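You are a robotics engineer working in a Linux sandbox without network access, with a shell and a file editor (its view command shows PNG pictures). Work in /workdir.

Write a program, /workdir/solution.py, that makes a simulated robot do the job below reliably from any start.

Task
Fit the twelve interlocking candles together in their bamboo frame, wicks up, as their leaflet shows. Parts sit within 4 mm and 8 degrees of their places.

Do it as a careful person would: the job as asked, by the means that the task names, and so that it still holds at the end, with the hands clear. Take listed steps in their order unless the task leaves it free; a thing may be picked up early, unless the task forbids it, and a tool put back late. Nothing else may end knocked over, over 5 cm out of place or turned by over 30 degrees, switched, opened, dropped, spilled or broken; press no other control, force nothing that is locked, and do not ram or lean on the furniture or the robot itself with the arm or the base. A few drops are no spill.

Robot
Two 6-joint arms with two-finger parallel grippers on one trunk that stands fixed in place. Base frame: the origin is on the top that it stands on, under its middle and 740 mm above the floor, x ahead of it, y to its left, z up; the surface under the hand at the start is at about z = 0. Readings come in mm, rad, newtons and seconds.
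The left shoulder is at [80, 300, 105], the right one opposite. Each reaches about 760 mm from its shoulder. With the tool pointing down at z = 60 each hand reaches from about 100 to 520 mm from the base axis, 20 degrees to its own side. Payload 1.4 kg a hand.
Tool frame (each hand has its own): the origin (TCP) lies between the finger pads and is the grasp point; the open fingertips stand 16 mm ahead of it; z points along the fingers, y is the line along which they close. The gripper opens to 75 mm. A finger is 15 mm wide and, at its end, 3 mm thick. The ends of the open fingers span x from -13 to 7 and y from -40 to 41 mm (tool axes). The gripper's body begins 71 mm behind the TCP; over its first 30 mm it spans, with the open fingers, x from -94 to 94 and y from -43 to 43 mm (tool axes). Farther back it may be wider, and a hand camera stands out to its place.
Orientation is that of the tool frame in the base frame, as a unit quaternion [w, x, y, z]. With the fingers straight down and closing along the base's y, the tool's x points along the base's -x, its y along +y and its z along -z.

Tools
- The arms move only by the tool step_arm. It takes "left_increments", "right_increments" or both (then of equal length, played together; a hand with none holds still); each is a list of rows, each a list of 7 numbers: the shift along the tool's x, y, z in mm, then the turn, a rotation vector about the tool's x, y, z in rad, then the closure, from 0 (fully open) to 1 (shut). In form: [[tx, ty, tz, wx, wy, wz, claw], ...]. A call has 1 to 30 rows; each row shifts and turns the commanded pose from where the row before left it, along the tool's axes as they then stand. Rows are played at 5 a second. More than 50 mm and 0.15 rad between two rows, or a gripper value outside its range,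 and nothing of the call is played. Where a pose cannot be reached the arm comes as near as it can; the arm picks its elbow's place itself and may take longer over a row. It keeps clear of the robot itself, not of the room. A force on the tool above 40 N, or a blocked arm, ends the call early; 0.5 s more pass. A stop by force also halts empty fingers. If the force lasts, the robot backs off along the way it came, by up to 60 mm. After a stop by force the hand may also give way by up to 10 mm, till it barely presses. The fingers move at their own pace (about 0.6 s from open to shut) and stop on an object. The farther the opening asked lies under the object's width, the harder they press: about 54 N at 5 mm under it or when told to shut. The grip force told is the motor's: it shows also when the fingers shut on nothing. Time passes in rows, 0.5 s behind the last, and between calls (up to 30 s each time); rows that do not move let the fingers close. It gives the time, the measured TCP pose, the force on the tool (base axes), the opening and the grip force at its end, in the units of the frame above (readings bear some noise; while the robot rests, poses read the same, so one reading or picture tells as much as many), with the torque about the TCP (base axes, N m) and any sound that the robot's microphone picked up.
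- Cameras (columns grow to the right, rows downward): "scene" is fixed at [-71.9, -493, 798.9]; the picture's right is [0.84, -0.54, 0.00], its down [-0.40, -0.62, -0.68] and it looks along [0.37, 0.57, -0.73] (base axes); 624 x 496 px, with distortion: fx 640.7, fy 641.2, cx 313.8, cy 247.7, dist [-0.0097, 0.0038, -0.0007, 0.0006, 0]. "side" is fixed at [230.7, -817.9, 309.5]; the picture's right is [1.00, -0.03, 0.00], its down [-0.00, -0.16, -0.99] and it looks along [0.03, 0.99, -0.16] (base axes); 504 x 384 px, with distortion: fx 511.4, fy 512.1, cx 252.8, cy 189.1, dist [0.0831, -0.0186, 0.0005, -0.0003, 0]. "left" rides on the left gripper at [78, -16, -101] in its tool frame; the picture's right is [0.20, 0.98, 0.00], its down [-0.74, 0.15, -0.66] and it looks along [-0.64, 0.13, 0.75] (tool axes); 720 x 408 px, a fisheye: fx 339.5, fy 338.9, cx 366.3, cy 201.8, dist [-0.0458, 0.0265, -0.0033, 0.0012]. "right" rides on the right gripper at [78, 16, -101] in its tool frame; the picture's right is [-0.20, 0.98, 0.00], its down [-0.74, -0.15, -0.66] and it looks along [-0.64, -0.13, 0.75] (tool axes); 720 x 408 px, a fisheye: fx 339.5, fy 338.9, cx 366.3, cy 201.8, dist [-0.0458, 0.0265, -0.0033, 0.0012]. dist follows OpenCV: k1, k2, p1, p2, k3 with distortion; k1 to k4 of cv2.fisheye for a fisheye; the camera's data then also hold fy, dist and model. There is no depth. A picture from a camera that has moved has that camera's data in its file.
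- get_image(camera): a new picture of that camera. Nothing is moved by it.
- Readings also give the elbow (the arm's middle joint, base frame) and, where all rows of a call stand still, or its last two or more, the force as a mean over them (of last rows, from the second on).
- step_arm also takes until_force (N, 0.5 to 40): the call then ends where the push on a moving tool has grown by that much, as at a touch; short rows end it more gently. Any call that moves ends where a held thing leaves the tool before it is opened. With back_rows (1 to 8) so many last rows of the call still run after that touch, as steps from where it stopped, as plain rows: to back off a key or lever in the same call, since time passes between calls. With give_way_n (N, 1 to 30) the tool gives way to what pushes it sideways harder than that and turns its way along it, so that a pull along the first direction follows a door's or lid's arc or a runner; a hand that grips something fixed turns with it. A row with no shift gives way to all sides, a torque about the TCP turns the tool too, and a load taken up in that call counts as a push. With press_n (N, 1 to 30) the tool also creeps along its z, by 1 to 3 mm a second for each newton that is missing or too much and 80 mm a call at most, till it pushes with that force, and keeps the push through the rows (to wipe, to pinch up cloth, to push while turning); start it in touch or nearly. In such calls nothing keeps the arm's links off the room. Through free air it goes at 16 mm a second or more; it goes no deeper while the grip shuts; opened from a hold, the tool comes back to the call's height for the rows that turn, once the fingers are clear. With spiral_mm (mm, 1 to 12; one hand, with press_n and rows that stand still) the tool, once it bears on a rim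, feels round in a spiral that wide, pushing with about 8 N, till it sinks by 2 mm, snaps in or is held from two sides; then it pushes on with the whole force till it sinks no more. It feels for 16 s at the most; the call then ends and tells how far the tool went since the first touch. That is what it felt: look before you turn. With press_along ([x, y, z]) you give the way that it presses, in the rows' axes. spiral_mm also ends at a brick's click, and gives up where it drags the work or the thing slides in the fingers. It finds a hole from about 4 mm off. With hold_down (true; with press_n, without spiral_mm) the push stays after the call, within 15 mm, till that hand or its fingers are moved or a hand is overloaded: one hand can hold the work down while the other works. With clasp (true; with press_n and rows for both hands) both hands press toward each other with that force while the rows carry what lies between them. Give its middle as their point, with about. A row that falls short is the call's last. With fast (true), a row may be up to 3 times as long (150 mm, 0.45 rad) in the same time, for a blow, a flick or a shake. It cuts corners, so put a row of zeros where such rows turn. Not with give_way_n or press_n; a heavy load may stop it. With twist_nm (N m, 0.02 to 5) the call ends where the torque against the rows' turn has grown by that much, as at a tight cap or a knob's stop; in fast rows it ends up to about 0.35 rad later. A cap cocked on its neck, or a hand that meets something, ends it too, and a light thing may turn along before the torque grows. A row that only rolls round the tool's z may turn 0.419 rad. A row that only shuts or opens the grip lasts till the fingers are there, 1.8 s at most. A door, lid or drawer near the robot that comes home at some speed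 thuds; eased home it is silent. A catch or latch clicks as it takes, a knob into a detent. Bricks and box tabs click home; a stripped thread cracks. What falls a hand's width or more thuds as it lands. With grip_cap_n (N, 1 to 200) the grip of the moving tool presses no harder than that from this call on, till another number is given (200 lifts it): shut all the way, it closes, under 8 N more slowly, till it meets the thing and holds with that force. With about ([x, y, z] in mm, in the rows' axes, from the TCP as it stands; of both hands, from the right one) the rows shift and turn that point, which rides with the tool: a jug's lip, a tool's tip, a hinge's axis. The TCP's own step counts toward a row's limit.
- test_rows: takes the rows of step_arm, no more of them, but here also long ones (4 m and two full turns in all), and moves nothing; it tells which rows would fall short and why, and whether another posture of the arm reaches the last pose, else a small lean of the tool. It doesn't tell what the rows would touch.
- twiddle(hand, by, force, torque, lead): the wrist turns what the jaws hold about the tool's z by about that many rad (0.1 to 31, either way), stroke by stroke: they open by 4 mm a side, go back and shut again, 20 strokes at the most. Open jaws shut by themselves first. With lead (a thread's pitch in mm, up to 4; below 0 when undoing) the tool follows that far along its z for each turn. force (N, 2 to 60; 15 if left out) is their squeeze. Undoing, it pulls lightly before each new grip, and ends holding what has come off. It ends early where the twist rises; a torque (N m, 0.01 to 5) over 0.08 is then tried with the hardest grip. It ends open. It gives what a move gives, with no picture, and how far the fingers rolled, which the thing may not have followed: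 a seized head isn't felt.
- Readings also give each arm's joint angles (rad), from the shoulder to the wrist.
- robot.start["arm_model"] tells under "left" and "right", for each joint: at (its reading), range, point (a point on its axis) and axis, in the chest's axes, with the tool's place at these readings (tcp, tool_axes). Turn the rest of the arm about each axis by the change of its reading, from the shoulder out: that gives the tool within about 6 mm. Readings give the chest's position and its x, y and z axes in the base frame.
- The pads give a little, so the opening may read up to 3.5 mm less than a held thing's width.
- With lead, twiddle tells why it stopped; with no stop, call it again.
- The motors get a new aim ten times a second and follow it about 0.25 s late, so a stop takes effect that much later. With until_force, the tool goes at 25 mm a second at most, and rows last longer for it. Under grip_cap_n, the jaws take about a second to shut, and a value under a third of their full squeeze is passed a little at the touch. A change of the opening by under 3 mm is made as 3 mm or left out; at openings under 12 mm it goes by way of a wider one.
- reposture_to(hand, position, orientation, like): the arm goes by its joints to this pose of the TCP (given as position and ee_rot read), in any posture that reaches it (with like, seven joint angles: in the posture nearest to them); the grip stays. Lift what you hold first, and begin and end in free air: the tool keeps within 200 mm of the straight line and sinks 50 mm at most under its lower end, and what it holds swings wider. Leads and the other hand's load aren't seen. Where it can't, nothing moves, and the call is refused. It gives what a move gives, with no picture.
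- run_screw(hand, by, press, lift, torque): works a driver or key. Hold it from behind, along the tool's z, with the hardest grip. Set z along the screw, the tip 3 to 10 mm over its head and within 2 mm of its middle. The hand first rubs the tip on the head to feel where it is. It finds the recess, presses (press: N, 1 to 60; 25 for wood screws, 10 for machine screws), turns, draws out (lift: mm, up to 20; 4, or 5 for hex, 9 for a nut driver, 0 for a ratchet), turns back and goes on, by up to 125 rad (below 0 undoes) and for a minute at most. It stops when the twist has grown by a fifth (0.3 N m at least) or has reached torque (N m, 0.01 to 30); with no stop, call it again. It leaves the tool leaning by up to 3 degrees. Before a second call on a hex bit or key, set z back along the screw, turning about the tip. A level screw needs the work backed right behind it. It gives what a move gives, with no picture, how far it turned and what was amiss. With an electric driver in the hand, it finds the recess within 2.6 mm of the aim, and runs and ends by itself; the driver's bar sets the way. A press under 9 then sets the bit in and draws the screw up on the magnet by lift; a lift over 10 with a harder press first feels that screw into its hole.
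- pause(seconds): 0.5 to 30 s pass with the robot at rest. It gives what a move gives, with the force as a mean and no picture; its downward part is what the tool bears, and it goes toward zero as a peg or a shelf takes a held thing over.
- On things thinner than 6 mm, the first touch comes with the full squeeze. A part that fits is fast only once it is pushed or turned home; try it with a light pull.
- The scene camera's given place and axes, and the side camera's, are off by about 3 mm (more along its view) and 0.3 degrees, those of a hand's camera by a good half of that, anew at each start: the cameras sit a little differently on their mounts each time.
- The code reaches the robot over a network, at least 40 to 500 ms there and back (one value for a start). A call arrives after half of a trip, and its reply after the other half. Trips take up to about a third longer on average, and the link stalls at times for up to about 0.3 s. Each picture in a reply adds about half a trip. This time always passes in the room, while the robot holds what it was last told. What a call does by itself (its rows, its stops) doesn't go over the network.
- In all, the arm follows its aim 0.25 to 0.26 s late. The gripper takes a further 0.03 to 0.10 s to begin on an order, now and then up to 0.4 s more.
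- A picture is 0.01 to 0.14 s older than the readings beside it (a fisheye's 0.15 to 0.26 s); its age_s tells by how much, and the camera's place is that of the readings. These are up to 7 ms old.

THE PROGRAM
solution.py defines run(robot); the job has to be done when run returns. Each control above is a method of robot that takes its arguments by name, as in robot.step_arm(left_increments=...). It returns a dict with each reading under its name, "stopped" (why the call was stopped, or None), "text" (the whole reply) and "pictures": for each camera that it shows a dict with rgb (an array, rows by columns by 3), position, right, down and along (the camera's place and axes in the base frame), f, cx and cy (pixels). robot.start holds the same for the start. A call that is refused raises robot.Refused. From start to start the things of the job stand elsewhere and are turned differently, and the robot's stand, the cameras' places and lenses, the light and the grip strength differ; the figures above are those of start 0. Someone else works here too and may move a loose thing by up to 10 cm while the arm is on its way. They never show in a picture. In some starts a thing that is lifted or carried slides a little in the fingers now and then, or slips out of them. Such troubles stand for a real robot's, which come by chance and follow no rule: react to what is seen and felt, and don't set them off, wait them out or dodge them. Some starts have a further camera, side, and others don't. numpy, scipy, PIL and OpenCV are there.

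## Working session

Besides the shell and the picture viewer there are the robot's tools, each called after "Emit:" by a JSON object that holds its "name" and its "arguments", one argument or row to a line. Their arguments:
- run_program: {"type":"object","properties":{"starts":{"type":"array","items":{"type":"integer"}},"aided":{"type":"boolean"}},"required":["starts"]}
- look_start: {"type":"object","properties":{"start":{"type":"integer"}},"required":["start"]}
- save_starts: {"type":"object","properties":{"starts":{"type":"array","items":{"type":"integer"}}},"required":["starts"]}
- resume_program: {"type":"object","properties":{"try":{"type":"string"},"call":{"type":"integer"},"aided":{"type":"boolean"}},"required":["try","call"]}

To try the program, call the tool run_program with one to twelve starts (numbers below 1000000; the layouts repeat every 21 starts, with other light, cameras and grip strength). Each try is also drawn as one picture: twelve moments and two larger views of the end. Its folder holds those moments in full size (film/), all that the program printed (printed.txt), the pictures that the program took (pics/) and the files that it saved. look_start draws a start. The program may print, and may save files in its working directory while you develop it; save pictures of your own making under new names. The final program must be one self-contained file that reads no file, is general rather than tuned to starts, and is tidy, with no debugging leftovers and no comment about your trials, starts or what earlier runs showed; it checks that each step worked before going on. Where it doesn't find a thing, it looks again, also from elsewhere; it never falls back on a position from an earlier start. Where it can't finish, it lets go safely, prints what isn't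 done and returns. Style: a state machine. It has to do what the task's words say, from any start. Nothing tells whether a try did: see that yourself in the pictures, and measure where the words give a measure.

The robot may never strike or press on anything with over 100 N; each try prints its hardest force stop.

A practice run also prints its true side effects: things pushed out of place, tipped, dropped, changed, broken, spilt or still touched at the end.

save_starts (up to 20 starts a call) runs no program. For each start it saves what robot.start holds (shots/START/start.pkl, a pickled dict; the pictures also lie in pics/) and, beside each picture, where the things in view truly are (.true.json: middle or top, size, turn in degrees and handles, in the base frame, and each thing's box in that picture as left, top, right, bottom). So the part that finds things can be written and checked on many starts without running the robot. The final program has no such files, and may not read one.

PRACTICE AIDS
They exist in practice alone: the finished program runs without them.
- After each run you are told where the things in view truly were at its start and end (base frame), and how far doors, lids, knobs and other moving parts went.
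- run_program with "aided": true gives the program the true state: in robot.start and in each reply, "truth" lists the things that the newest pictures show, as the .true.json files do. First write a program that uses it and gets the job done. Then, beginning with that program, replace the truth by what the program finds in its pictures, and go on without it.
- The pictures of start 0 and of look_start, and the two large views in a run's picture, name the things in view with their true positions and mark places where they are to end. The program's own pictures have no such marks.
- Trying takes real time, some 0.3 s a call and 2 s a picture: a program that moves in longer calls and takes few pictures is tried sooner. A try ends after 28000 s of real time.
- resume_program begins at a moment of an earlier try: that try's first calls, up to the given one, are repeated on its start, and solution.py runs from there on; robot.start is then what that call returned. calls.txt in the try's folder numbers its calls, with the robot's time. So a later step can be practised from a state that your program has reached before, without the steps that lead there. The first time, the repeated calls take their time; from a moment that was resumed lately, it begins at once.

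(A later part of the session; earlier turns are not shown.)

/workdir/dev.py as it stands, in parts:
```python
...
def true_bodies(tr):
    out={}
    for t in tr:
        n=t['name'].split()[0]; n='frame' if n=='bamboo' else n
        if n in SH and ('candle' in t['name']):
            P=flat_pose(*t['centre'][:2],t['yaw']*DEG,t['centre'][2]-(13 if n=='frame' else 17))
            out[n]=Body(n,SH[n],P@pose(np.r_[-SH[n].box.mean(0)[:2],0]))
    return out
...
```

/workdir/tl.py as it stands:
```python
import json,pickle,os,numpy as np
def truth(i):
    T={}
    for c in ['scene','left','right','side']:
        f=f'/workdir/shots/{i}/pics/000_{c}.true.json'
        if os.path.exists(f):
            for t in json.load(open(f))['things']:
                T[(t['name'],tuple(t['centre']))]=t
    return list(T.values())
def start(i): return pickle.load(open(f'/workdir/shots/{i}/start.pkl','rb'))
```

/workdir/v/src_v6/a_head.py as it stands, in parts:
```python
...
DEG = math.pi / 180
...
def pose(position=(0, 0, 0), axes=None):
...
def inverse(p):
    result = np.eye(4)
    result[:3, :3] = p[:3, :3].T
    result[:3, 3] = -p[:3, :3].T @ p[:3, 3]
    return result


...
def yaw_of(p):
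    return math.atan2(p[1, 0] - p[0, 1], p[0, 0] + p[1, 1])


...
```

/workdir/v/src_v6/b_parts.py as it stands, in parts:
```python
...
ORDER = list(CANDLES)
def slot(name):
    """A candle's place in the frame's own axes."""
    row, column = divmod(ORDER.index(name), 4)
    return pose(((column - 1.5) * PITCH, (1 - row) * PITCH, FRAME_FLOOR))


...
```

Emit:
{"name": "run_program", "arguments": {
  "starts": [105,106,107,108,109,110,111]
}}

```text
start 105: the program ran to its end; ended at 684 s after 339 calls; force stops 0; side effects: none; picture: runs/020_start105/film.png
truly, at the start (base frame, mm): bamboo candle frame middle [321.0, -19.0, 13.0], turned 92.0 degrees; yellow interlocking candle middle [455.0, 35.0, 17.0], turned 72.0 degrees; white interlocking candle middle [400.0, -164.0, 17.0], turned -145.0 degrees; grey interlocking candle middle [235.0, 124.0, 17.0], turned 155.0 degrees; purple interlocking candle middle [120.0, -115.0, 17.0], turned -160.0 degrees; teal interlocking candle middle [190.0, -85.0, 17.0], turned -178.0 degrees; pink interlocking candle middle [342.0, 191.0, 17.0], turned 176.0 degrees; green interlocking candle middle [452.0, 352.0, 17.0], turned -173.0 degrees; orange interlocking candle middle [486.0, -48.0, 17.0], turned 144.0 degrees; blue interlocking candle middle [183.0, 22.0, 17.0], turned 71.0 degrees; brown interlocking candle middle [485.0, 204.0, 17.0], turned -13.0 degrees; red interlocking candle middle [200.0, 231.0, 17.0], turned -45.0 degrees; black interlocking candle middle [230.0, 348.0, 17.0], turned 120.0 degrees; corner post middle [390.0, -290.0, 55.0], turned -90.0 degrees; corner post middle [440.0, -290.0, 55.0], turned -90.0 degrees; corner post middle [390.0, -240.0, 55.0],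 turned -90.0 degrees
truly, at the end (base frame, mm): bamboo candle frame middle [321.0, -19.0, 13.0], turned 92.0 degrees; yellow interlocking candle middle [292.0, -69.0, 31.0], turned 93.0 degrees; white interlocking candle middle [285.0, -34.0, 31.0], turned 92.0 degrees; grey interlocking candle middle [289.0, -3.0, 31.0], turned 92.0 degrees; purple interlocking candle middle [288.0, 27.0, 31.0], turned 91.0 degrees; teal interlocking candle middle [323.0, -73.0, 31.0], turned 94.0 degrees; pink interlocking candle middle [321.0, -43.0, 31.0], turned 92.0 degrees; green interlocking candle middle [325.0, -2.0, 31.0], turned 92.0 degrees; orange interlocking candle middle [319.0, 34.0, 31.0], turned 92.0 degrees; blue interlocking candle middle [354.0, -67.0, 31.0], turned 92.0 degrees; brown interlocking candle middle [357.0, -37.0, 31.0], turned 92.0 degrees; red interlocking candle middle [356.0, -1.0, 31.0], turned 92.0 degrees; black interlocking candle middle [349.0, 36.0, 31.0], turned 93.0 degrees; smooth mould wall middle [226.0, -265.0, 48.0], turned -90.0 degrees; smooth mould wall middle [264.0, -265.0, 48.0], turned -90.0 degrees; fluted mould wall middle [302.0, -265.0, 48.0], turned -90.0 degrees
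All twelve candles stand in the frame.

start 106: the program ran to its end; ended at 612 s after 284 calls; force stops 0; side effects: none; picture: runs/020_start106/film.png
truly, at the start (base frame, mm): bamboo candle frame middle [378.0, 168.0, 13.0], turned -37.0 degrees; yellow interlocking candle middle [178.0, 349.0, 17.0], turned -130.0 degrees; white interlocking candle middle [437.0, -34.0, 17.0], turned 9.0 degrees; grey interlocking candle middle [495.0, 408.0, 17.0], turned 89.0 degrees; purple interlocking candle middle [146.0, 147.0, 17.0], turned 120.0 degrees; teal interlocking candle middle [259.0, 15.0, 17.0], turned -106.0 degrees; pink interlocking candle middle [416.0, 377.0, 17.0], turned -14.0 degrees; green interlocking candle middle [283.0, 337.0, 17.0], turned -41.0 degrees; orange interlocking candle middle [231.0, 237.0, 17.0], turned -8.0 degrees; blue interlocking candle middle [10.0, 92.0, 17.0], turned -177.0 degrees; brown interlocking candle middle [326.0, -10.0, 17.0], turned -99.0 degrees; red interlocking candle middle [174.0, 248.0, 17.0], turned -98.0 degrees; black interlocking candle middle [351.0, 425.0, 17.0], turned 1.0 degrees; wick pin middle [415.0, -242.0, 64.0], turned 90.0 degrees; corner post middle [390.0, -190.0, 55.0], turned -90.0 degrees; corner post middle [440.0, -190.0, 55.0], turned -90.0 degrees
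truly, at the end (base frame, mm): bamboo candle frame middle [378.0, 168.0, 13.0], turned -37.0 degrees; yellow interlocking candle middle [357.0, 220.0, 31.0], turned -37.0 degrees; white interlocking candle middle [388.0, 203.0, 31.0], turned -37.0 degrees; grey interlocking candle middle [410.0, 181.0, 31.0], turned -35.0 degrees; purple interlocking candle middle [436.0, 164.0, 31.0], turned -36.0 degrees; teal interlocking candle middle [335.0, 199.0, 31.0], turned -37.0 degrees; pink interlocking candle middle [359.0, 181.0, 31.0], turned -37.0 degrees; green interlocking candle middle [388.0, 152.0, 31.0], turned -37.0 degrees; orange interlocking candle middle [421.0, 136.0, 31.0], turned -36.0 degrees; blue interlocking candle middle [321.0, 172.0, 31.0], turned -37.0 degrees; brown interlocking candle middle [342.0, 149.0, 31.0], turned -37.0 degrees; red interlocking candle middle [370.0, 128.0, 31.0], turned -37.0 degrees; black interlocking candle middle [402.0, 112.0, 31.0], turned -37.0 degrees; smooth mould wall middle [226.0, -165.0, 48.0], turned -90.0 degrees; smooth mould wall middle [264.0, -165.0, 48.0], turned -90.0 degrees; fluted mould wall middle [302.0, -165.0, 48.0], turned -90.0 degrees
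All twelve candles stand in the frame.

start 107: the program ran to its end; ended at 697 s after 305 calls; force stops 0; side effects: none; picture: runs/020_start107/film.png
truly, at the start (base frame, mm): bamboo candle frame middle [331.0, 105.0, 13.0], turned -92.0 degrees; yellow interlocking candle middle [148.0, 39.0, 17.0], turned -40.0 degrees; white interlocking candle middle [482.0, -111.0, 17.0], turned -46.0 degrees; grey interlocking candle middle [433.0, 341.0, 17.0], turned 63.0 degrees; purple interlocking candle middle [268.0, -24.0, 17.0], turned -169.0 degrees; teal interlocking candle middle [389.0, -77.0, 17.0], turned 154.0 degrees; pink interlocking candle middle [129.0, 140.0, 17.0], turned -79.0 degrees; green interlocking candle middle [449.0, 87.0, 17.0], turned -109.0 degrees; orange interlocking candle middle [563.0, -184.0, 17.0], turned 46.0 degrees; blue interlocking candle middle [144.0, -147.0, 17.0], turned -170.0 degrees; brown interlocking candle middle [380.0, -144.0, 17.0], turned 168.0 degrees; red interlocking candle middle [422.0, 242.0, 17.0], turned 26.0 degrees; black interlocking candle middle [240.0, 287.0, 17.0], turned 173.0 degrees; corner post middle [390.0, -290.0, 55.0], turned -90.0 degrees; corner post middle [440.0, -290.0, 55.0], turned -90.0 degrees; corner post middle [390.0, -240.0, 55.0], turned -90.0 degrees
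truly, at the end (base frame, mm): bamboo candle frame middle [331.0, 105.0, 13.0], turned -92.0 degrees; yellow interlocking candle middle [363.0, 152.0, 31.0], turned -91.0 degrees; white interlocking candle middle [368.0, 115.0, 31.0], turned -91.0 degrees; grey interlocking candle middle [361.0, 85.0, 31.0], turned -92.0 degrees; purple interlocking candle middle [359.0, 55.0, 31.0], turned -93.0 degrees; teal interlocking candle middle [333.0, 158.0, 31.0], turned -91.0 degrees; pink interlocking candle middle [332.0, 127.0, 31.0], turned -92.0 degrees; green interlocking candle middle [325.0, 86.0, 31.0], turned -93.0 degrees; orange interlocking candle middle [328.0, 51.0, 31.0], turned -93.0 degrees; blue interlocking candle middle [302.0, 154.0, 31.0], turned -93.0 degrees; brown interlocking candle middle [296.0, 124.0, 31.0], turned -92.0 degrees; red interlocking candle middle [294.0, 88.0, 31.0], turned -92.0 degrees; black interlocking candle middle [298.0, 52.0, 31.0], turned -92.0 degrees; smooth mould wall middle [226.0, -265.0, 48.0], turned -90.0 degrees; smooth mould wall middle [264.0, -265.0, 48.0], turned -90.0 degrees; fluted mould wall middle [302.0, -265.0, 48.0], turned -90.0 degrees
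All twelve candles stand in the frame.

start 108: the program ran to its end; ended at 735 s after 343 calls; force stops 0; side effects: none; picture: runs/020_start108/film.png
truly, at the start (base frame, mm): bamboo candle frame middle [226.0, 46.0, 13.0], turned 180.0 degrees; yellow interlocking candle middle [206.0, 275.0, 17.0], turned -94.0 degrees; white interlocking candle middle [235.0, -87.0, 17.0], turned -40.0 degrees; grey interlocking candle middle [448.0, 136.0, 17.0], turned 119.0 degrees; purple interlocking candle middle [244.0, 182.0, 17.0], turned 129.0 degrees; teal interlocking candle middle [72.0, -96.0, 17.0], turned 44.0 degrees; pink interlocking candle middle [357.0, 272.0, 17.0], turned 85.0 degrees; green interlocking candle middle [513.0, 351.0, 17.0], turned 23.0 degrees; orange interlocking candle middle [351.0, 108.0, 17.0], turned 75.0 degrees; blue interlocking candle middle [410.0, -93.0, 17.0], turned -8.0 degrees; brown interlocking candle middle [319.0, -160.0, 17.0], turned 29.0 degrees; red interlocking candle middle [310.0, 400.0, 17.0], turned 160.0 degrees; black interlocking candle middle [364.0, 16.0, 17.0], turned 8.0 degrees; corner post middle [390.0, -290.0, 55.0], turned -90.0 degrees; corner post middle [440.0, -290.0, 55.0], turned -90.0 degrees; corner post middle [390.0, -240.0, 55.0], turned -90.0 degrees
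truly, at the end (base frame, mm): bamboo candle frame middle [226.0, 46.0, 13.0], turned 180.0 degrees; yellow interlocking candle middle [275.0, 16.0, 31.0], turned -180.0 degrees; white interlocking candle middle [239.0, 10.0, 31.0], turned -179.0 degrees; grey interlocking candle middle [208.0, 14.0, 31.0], turned 180.0 degrees; purple interlocking candle middle [178.0, 15.0, 31.0], turned 180.0 degrees; teal interlocking candle middle [279.0, 46.0, 31.0], turned -180.0 degrees; pink interlocking candle middle [249.0, 45.0, 31.0], turned -179.0 degrees; green interlocking candle middle [208.0, 51.0, 31.0], turned -180.0 degrees; orange interlocking candle middle [172.0, 45.0, 31.0], turned -180.0 degrees; blue interlocking candle middle [273.0, 76.0, 31.0], turned -180.0 degrees; brown interlocking candle middle [243.0, 81.0, 31.0], turned -180.0 degrees; red interlocking candle middle [208.0, 81.0, 31.0], turned 180.0 degrees; black interlocking candle middle [172.0, 76.0, 31.0], turned 180.0 degrees; smooth mould wall middle [226.0, -265.0, 48.0], turned -90.0 degrees; smooth mould wall middle [264.0, -265.0, 48.0], turned -90.0 degrees; fluted mould wall middle [302.0, -265.0, 48.0], turned -90.0 degrees
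All twelve candles stand in the frame.

start 109: the program ran to its end; ended at 755 s after 352 calls; force stops 0; side effects: none; picture: runs/020_start109/film.png
truly, at the start (base frame, mm): bamboo candle frame middle [355.0, 209.0, 13.0], turned -96.0 degrees; yellow interlocking candle middle [225.0, 106.0, 17.0], turned 97.0 degrees; white interlocking candle middle [392.0, -55.0, 17.0], turned -129.0 degrees; grey interlocking candle middle [303.0, 451.0, 17.0], turned -6.0 degrees; purple interlocking candle middle [305.0, 58.0, 17.0], turned -150.0 degrees; teal interlocking candle middle [391.0, 46.0, 17.0], turned 111.0 degrees; pink interlocking candle middle [151.0, 236.0, 17.0], turned -121.0 degrees; green interlocking candle middle [186.0, 439.0, 17.0], turned 171.0 degrees; orange interlocking candle middle [214.0, -2.0, 17.0], turned -119.0 degrees; blue interlocking candle middle [70.0, 112.0, 17.0], turned 55.0 degrees; brown interlocking candle middle [148.0, 125.0, 17.0], turned -105.0 degrees; red interlocking candle middle [295.0, 357.0, 17.0], turned 114.0 degrees; black interlocking candle middle [450.0, 358.0, 17.0], turned 166.0 degrees; wick pin middle [415.0, -242.0, 64.0], turned 90.0 degrees; corner post middle [390.0, -190.0, 55.0], turned -90.0 degrees; corner post middle [440.0, -190.0, 55.0], turned -90.0 degrees
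truly, at the end (base frame, mm): bamboo candle frame middle [355.0, 209.0, 13.0], turned -96.0 degrees; yellow interlocking candle middle [390.0, 253.0, 31.0], turned -96.0 degrees; white interlocking candle middle [391.0, 217.0, 31.0], turned -97.0 degrees; grey interlocking candle middle [382.0, 188.0, 31.0], turned -97.0 degrees; purple interlocking candle middle [379.0, 157.0, 31.0], turned -96.0 degrees; teal interlocking candle middle [360.0, 261.0, 31.0], turned -96.0 degrees; pink interlocking candle middle [357.0, 231.0, 31.0], turned -96.0 degrees; green interlocking candle middle [347.0, 192.0, 31.0], turned -96.0 degrees; orange interlocking candle middle [349.0, 156.0, 31.0], turned -96.0 degrees; blue interlocking candle middle [329.0, 260.0, 31.0], turned -96.0 degrees; brown interlocking candle middle [321.0, 230.0, 31.0], turned -96.0 degrees; red interlocking candle middle [317.0, 195.0, 31.0], turned -96.0 degrees; black interlocking candle middle [319.0, 160.0, 31.0], turned -96.0 degrees; smooth mould wall middle [226.0, -165.0, 48.0], turned -90.0 degrees; smooth mould wall middle [264.0, -165.0, 48.0], turned -90.0 degrees; fluted mould wall middle [302.0, -165.0, 48.0], turned -90.0 degrees
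A step ended early: Stopped('left hand out of reach, approached as far as the arm can')
All twelve candles stand in the frame.

start 110: the program ran to its end; ended at 603 s after 293 calls; force stops 0; side effects: none; picture: runs/020_start110/film.png
truly, at the start (base frame, mm): bamboo candle frame middle [329.0, 231.0, 13.0], turned -97.0 degrees; yellow interlocking candle middle [202.0, 62.0, 17.0], turned -60.0 degrees; white interlocking candle middle [397.0, -54.0, 17.0], turned -162.0 degrees; grey interlocking candle middle [235.0, 379.0, 17.0], turned 168.0 degrees; purple interlocking candle middle [330.0, 60.0, 17.0], turned -149.0 degrees; teal interlocking candle middle [447.0, 103.0, 17.0], turned -53.0 degrees; pink interlocking candle middle [497.0, 436.0, 17.0], turned 1.0 degrees; green interlocking candle middle [116.0, 125.0, 17.0], turned 103.0 degrees; orange interlocking candle middle [199.0, 211.0, 17.0], turned -162.0 degrees; blue interlocking candle middle [114.0, 23.0, 17.0], turned -25.0 degrees; brown interlocking candle middle [444.0, 283.0, 17.0], turned -87.0 degrees; red interlocking candle middle [322.0, 466.0, 17.0], turned -93.0 degrees; black interlocking candle middle [186.0, 464.0, 17.0], turned -1.0 degrees; wick pin middle [415.0, -242.0, 64.0], turned 90.0 degrees; corner post middle [390.0, -190.0, 55.0], turned -90.0 degrees; corner post middle [440.0, -190.0, 55.0], turned -90.0 degrees
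truly, at the end (base frame, mm): bamboo candle frame middle [329.0, 232.0, 13.0], turned -97.0 degrees; yellow interlocking candle middle [366.0, 276.0, 31.0], turned -98.0 degrees; white interlocking candle middle [367.0, 240.0, 31.0], turned -98.0 degrees; grey interlocking candle middle [357.0, 211.0, 31.0], turned -98.0 degrees; purple interlocking candle middle [353.0, 180.0, 31.0], turned -99.0 degrees; teal interlocking candle middle [337.0, 286.0, 31.0], turned -97.0 degrees; pink interlocking candle middle [332.0, 256.0, 31.0], turned -97.0 degrees; green interlocking candle middle [322.0, 214.0, 31.0], turned -96.0 degrees; orange interlocking candle middle [322.0, 178.0, 31.0], turned -98.0 degrees; blue interlocking candle middle [305.0, 284.0, 31.0], turned -97.0 degrees; brown interlocking candle middle [296.0, 254.0, 31.0], turned -97.0 degrees; red interlocking candle middle [291.0, 218.0, 31.0], turned -98.0 degrees; black interlocking candle middle [292.0, 182.0, 31.0], turned -97.0 degrees; smooth mould wall middle [226.0, -165.0, 48.0], turned -90.0 degrees; smooth mould wall middle [264.0, -165.0, 48.0], turned -90.0 degrees; fluted mould wall middle [302.0, -165.0, 48.0], turned -90.0 degrees
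All twelve candles stand in the frame.

start 111: the program ran to its end; ended at 623 s after 307 calls; force stops 0; side effects: none; picture: runs/020_start111/film.png
truly, at the start (base frame, mm): bamboo candle frame middle [414.0, 91.0, 13.0], turned -81.0 degrees; yellow interlocking candle middle [261.0, -21.0, 17.0], turned -179.0 degrees; white interlocking candle middle [271.0, 118.0, 17.0], turned -15.0 degrees; grey interlocking candle middle [194.0, 97.0, 17.0], turned 52.0 degrees; purple interlocking candle middle [354.0, -61.0, 17.0], turned -53.0 degrees; teal interlocking candle middle [157.0, -22.0, 17.0], turned 173.0 degrees; pink interlocking candle middle [353.0, 252.0, 17.0], turned 68.0 degrees; green interlocking candle middle [439.0, 376.0, 17.0], turned 122.0 degrees; orange interlocking candle middle [472.0, -71.0, 17.0], turned 90.0 degrees; blue interlocking candle middle [235.0, -116.0, 17.0], turned 132.0 degrees; brown interlocking candle middle [291.0, 47.0, 17.0], turned 152.0 degrees; red interlocking candle middle [210.0, 327.0, 17.0], turned -17.0 degrees; black interlocking candle middle [443.0, 266.0, 17.0], turned -28.0 degrees; corner post middle [390.0, -290.0, 55.0], turned -90.0 degrees; corner post middle [440.0, -290.0, 55.0], turned -90.0 degrees; corner post middle [390.0, -240.0, 55.0], turned -90.0 degrees
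truly, at the end (base frame, mm): bamboo candle frame middle [414.0, 91.0, 13.0], turned -81.0 degrees; yellow interlocking candle middle [436.0, 142.0, 31.0], turned -81.0 degrees; white interlocking candle middle [448.0, 107.0, 31.0], turned -81.0 degrees; grey interlocking candle middle [447.0, 77.0, 31.0], turned -82.0 degrees; purple interlocking candle middle [451.0, 47.0, 31.0], turned -82.0 degrees; teal interlocking candle middle [406.0, 143.0, 31.0], turned -81.0 degrees; pink interlocking candle middle [411.0, 112.0, 31.0], turned -82.0 degrees; green interlocking candle middle [411.0, 72.0, 31.0], turned -82.0 degrees; orange interlocking candle middle [422.0, 37.0, 31.0], turned -82.0 degrees; blue interlocking candle middle [376.0, 133.0, 31.0], turned -81.0 degrees; brown interlocking candle middle [376.0, 103.0, 31.0], turned -82.0 degrees; red interlocking candle middle [381.0, 68.0, 31.0], turned -82.0 degrees; black interlocking candle middle [391.0, 33.0, 31.0], turned -81.0 degrees; smooth mould wall middle [226.0, -265.0, 48.0], turned -90.0 degrees; smooth mould wall middle [264.0, -265.0, 48.0], turned -90.0 degrees; fluted mould wall middle [302.0, -265.0, 48.0], turned -90.0 degrees
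A step ended early: Stopped('stopped in row 6 (left hand): the held thing left the tool; the commanded pose is now the measured one')
The green candle has slipped out of the hand.
All twelve candles stand in the frame.
```

```bash
cd /workdir && ls runs/020_start111 && cat t45.py && grep -n "def true_bodies" -A22 dev.py; cat runs/020_start111/printed.txt; tail -3 runs/020_start111/calls.txt | cut -c1-300
```

```text
calls.txt
film
film.png
pics
printed.txt
solution.py
# aided runs: end offsets of each candle in the frame's axes (truth), and as the map has them
from dev import *
A=[]
for r in sys.argv[1:]:
  for d in sorted(glob.glob('runs/%s*'%r)):
    try: L=pickle.load(open(d+'/log.pkl','rb')); S=pickle.load(open(d+'/snaps.pkl','rb'))
    except Exception: continue
    last={}
    for n,(f,k,r,tag) in enumerate(L):
        if 'truth' in r and f=='get_image': last.update(true_bodies(r['truth']))
    F=last['frame'].pose; E=np.array([(inverse(F@slot(n))@last[n].pose)[:3,3] for n in ORDER])
    if np.abs(E).max()>8: continue
    s=S[max(S)]; P=s['poses']
    if any(p is None for p in P): continue
    M=np.array([(inverse(P[-1]@slot(n))@P[i])[:3,3] for i,n in enumerate(ORDER)]); A.append((E[:,:2],M[:,:2]))
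    i=np.linalg.norm(E[:,:2],axis=1).argmax(); j=np.linalg.norm(M[:,:2],axis=1).argmax(); print(d[5:],ORDER[i],E[i,:2],'map',M[i,:2],'| map worst',ORDER[j],M[j,:2])
A=np.array(A); print('mean true',A[:,0].mean(0).round(1).tolist()); print('mean map ',A[:,1].mean(0).round(1).tolist()); print(A[:,0].std(0).mean(0),A[:,1].std(0).mean(0))
7:def true_bodies(tr):
8-    out={}
9-    for t in tr:
10-        n=t['name'].split()[0]; n='frame' if n=='bamboo' else n
11-        if n in SH and ('candle' in t['name']):
12-            P=flat_pose(*t['centre'][:2],t['yaw']*DEG,t['centre'][2]-(13 if n=='frame' else 17))
13-            out[n]=Body(n,SH[n],P@pose(np.r_[-SH[n].box.mean(0)[:2],0]))
14-    return out
15-def draw(view,bodies,scale=2,crop=None,col=(0,255,0),im=None):
16-    if im is None: im=cv2.resize(view.image[:,:,::-1].astype(np.uint8),None,fx=scale,fy=scale,interpolation=cv2.INTER_CUBIC)
17-    for b in bodies:
18-        p,_=visible_edges(view,b,bodies)
19-        for u in view.project(apply(b.pose,p)): cv2.circle(im,tuple(np.round(((u+.5)*scale-.5)*16).astype(int)),10,col,-1,cv2.LINE_AA,4)
20-    if crop: im=im[crop[1]*scale:crop[3]*scale,crop[0]*scale:crop[2]*scale]
21-    return im
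22-def grid(t,n):
23-    t=list(t)+[t[0]*0]*(-len(t)%n); return np.vstack([np.hstack(t[i:i+n]) for i in range(0,len(t),n)])
24-def loadpic(f):
25-    d=json.load(open(f+'.json')); d['rgb']=cv2.imread(f+'.png')[:,:,::-1].copy(); return d
26-def loadlog(run):
27-    d=sorted(glob.glob(f'/workdir/runs/{run}*'),key=len)[0]; L=pickle.load(open(d+'/log.pkl','rb'))
28-    for n,k,r,t in L:
29-        for p in r.get('pictures',{}).values(): p['rgb']=cv2.imdecode(p['rgb'],1)
A step ended early: Stopped('stopped in row 6 (left hand): the held thing left the tool; the commanded pose is now the measured one')
The green candle has slipped out of the hand.
All twelve candles stand in the frame.
305 618.8 s step_arm
306 618.9 s get_image
307 623.3 s step_arm
```

View /workdir/runs/020_start111/film.png

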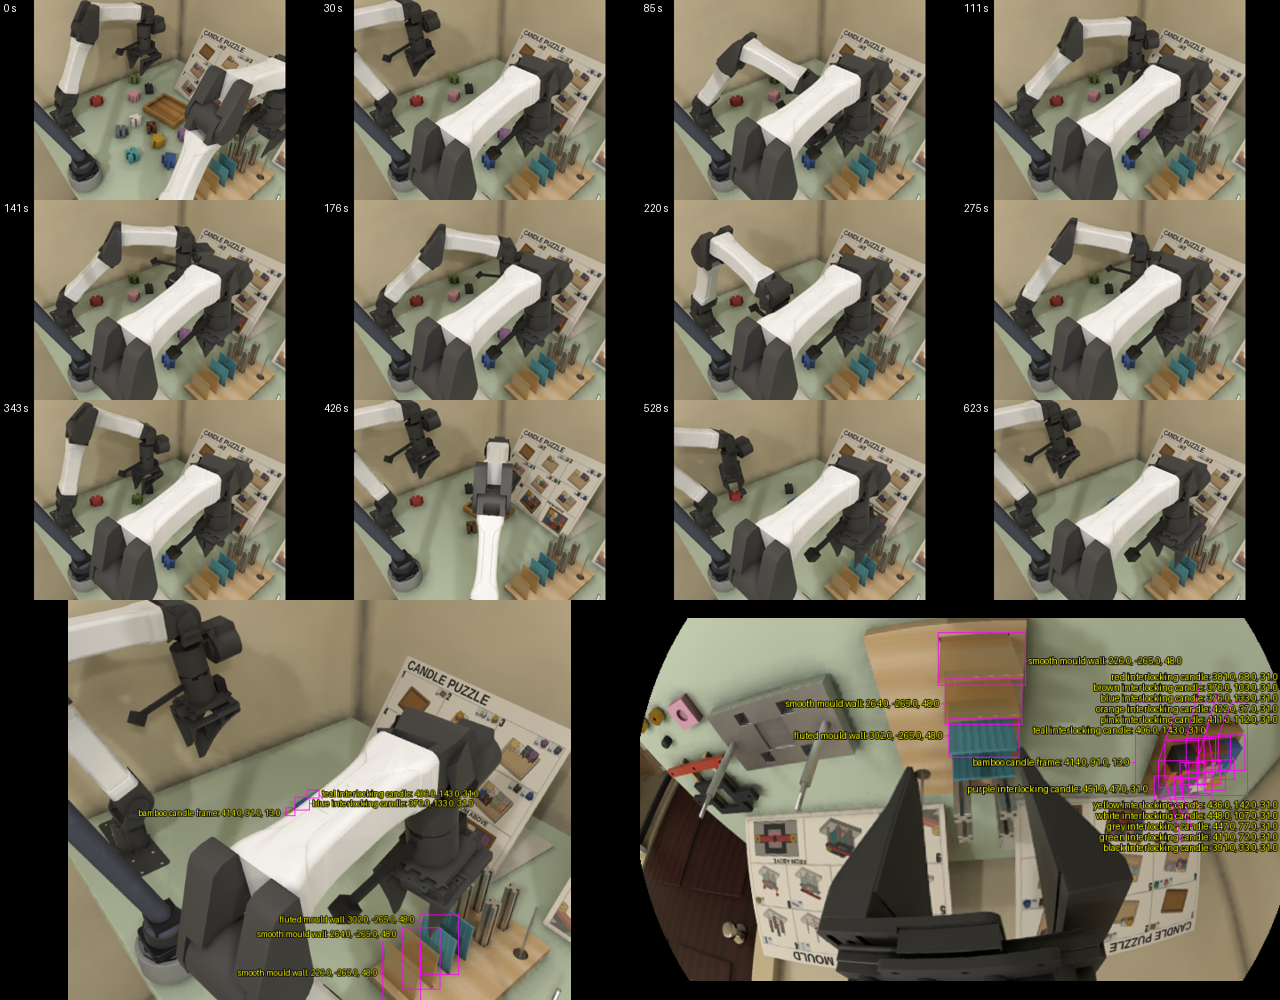

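```bash
cd /workdir && export OMP_NUM_THREADS=1 OPENBLAS_NUM_THREADS=1 && cat > ends.txt <<'EOF'
105 321 -19 92 | 292 -69 93 285 -34 92 289 -3 92 288 27 91 323 -73 94 321 -43 92 325 -2 92 319 34 92 354 -67 92 357 -37 92 356 -1 92 349 36 93
106 378 168 -37 | 357 220 -37 388 203 -37 410 181 -35 436 164 -36 335 199 -37 359 181 -37 388 152 -37 421 136 -36 321 172 -37 342 149 -37 370 128 -37 402 112 -37
107 331 105 -92 | 363 152 -91 368 115 -91 361 85 -92 359 55 -93 333 158 -91 332 127 -92 325 86 -93 328 51 -93 302 154 -93 296 124 -92 294 88 -92 298 52 -92
108 226 46 180 | 275 16 -180 239 10 -179 208 14 180 178 15 180 279 46 -180 249 45 -179 208 51 -180 172 45 -180 273 76 -180 243 81 -180 208 81 180 172 76 180
109 355 209 -96 | 390 253 -96 391 217 -97 382 188 -97 379 157 -96 360 261 -96 357 231 -96 347 192 -96 349 156 -96 329 260 -96 321 230 -96 317 195 -96 319 160 -96
110 329 232 -97 | 366 276 -98 367 240 -98 357 211 -98 353 180 -99 337 286 -97 332 256 -97 322 214 -96 322 178 -98 305 284 -97 296 254 -97 291 218 -98 292 182 -97
111 414 91 -81 | 436 142 -81 448 107 -81 447 77 -82 451 47 -82 406 143 -81 411 112 -82 411 72 -82 422 37 -82 376 133 -81 376 103 -82 381 68 -82 391 33 -81
EOF
cat > t52.py <<'EOF'
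# end offsets from the told end places (ends.txt)
from dev import *
for l in open('ends.txt'):
    a,b=l.split('|'); n,*f=map(int,a.split()); c=np.array(b.split(),float).reshape(12,3)
    if sys.argv[1:] and n<int(sys.argv[1]): continue
    T=true_bodies([dict(name='bamboo candle',centre=[f[0],f[1],13],yaw=f[2])]+[dict(name=k+' candle',centre=[x,y,31],yaw=w) for k,(x,y,w) in zip(ORDER,c)])
    D=[inverse(T['frame'].pose@slot(k))@T[k].pose for k in ORDER]; e=np.array([np.linalg.norm(d[:2,3]) for d in D]); w=np.array([abs(yaw_of(d))/DEG for d in D])
    print(n,'layout',n%21,'worst %.1f mm (%s) mean %.1f, worst turn %.0f deg'%(e.max(),ORDER[e.argmax()],e.mean(),w.max()))
EOF
python3 t52.py; python3 - <<'EOF'
import cv2,glob,numpy as np
t=[]
for s in range(105,112):
    f=sorted(glob.glob(f'/workdir/runs/020_start{s}/pics/*.png'))
    im=cv2.imread(f[-1]); im=cv2.resize(im,None,fx=.62,fy=.62,interpolation=cv2.INTER_AREA); cv2.putText(im,str(s),(5,20),0,.6,(255,255,255),2); t.append(im); print(s,len(f),f[-1][-16:])
t+=[t[0]*0]*(-len(t)%3); cv2.imwrite('/workdir/v/ends020.png',np.vstack([np.hstack(t[i:i+3]) for i in range(0,len(t),3)]))
EOF
```

```text
105 layout 0 worst 1.6 mm (purple) mean 1.0, worst turn 2 deg
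106 layout 1 worst 2.1 mm (white) mean 1.3, worst turn 2 deg
107 layout 2 worst 1.6 mm (white) mean 0.9, worst turn 1 deg
108 layout 3 worst 1.9 mm (blue) mean 1.0, worst turn 1 deg
109 layout 4 worst 1.8 mm (teal) mean 1.2, worst turn 1 deg
110 layout 5 worst 1.5 mm (teal) mean 0.7, worst turn 2 deg
111 layout 6 worst 2.3 mm (white) mean 1.3, worst turn 1 deg
105 83 ics/382_left.png
106 70 ics/324_left.png
107 74 ics/347_left.png
108 78 ics/385_left.png
109 84 ics/394_left.png
110 76 ics/333_left.png
111 74 ics/348_left.png
```

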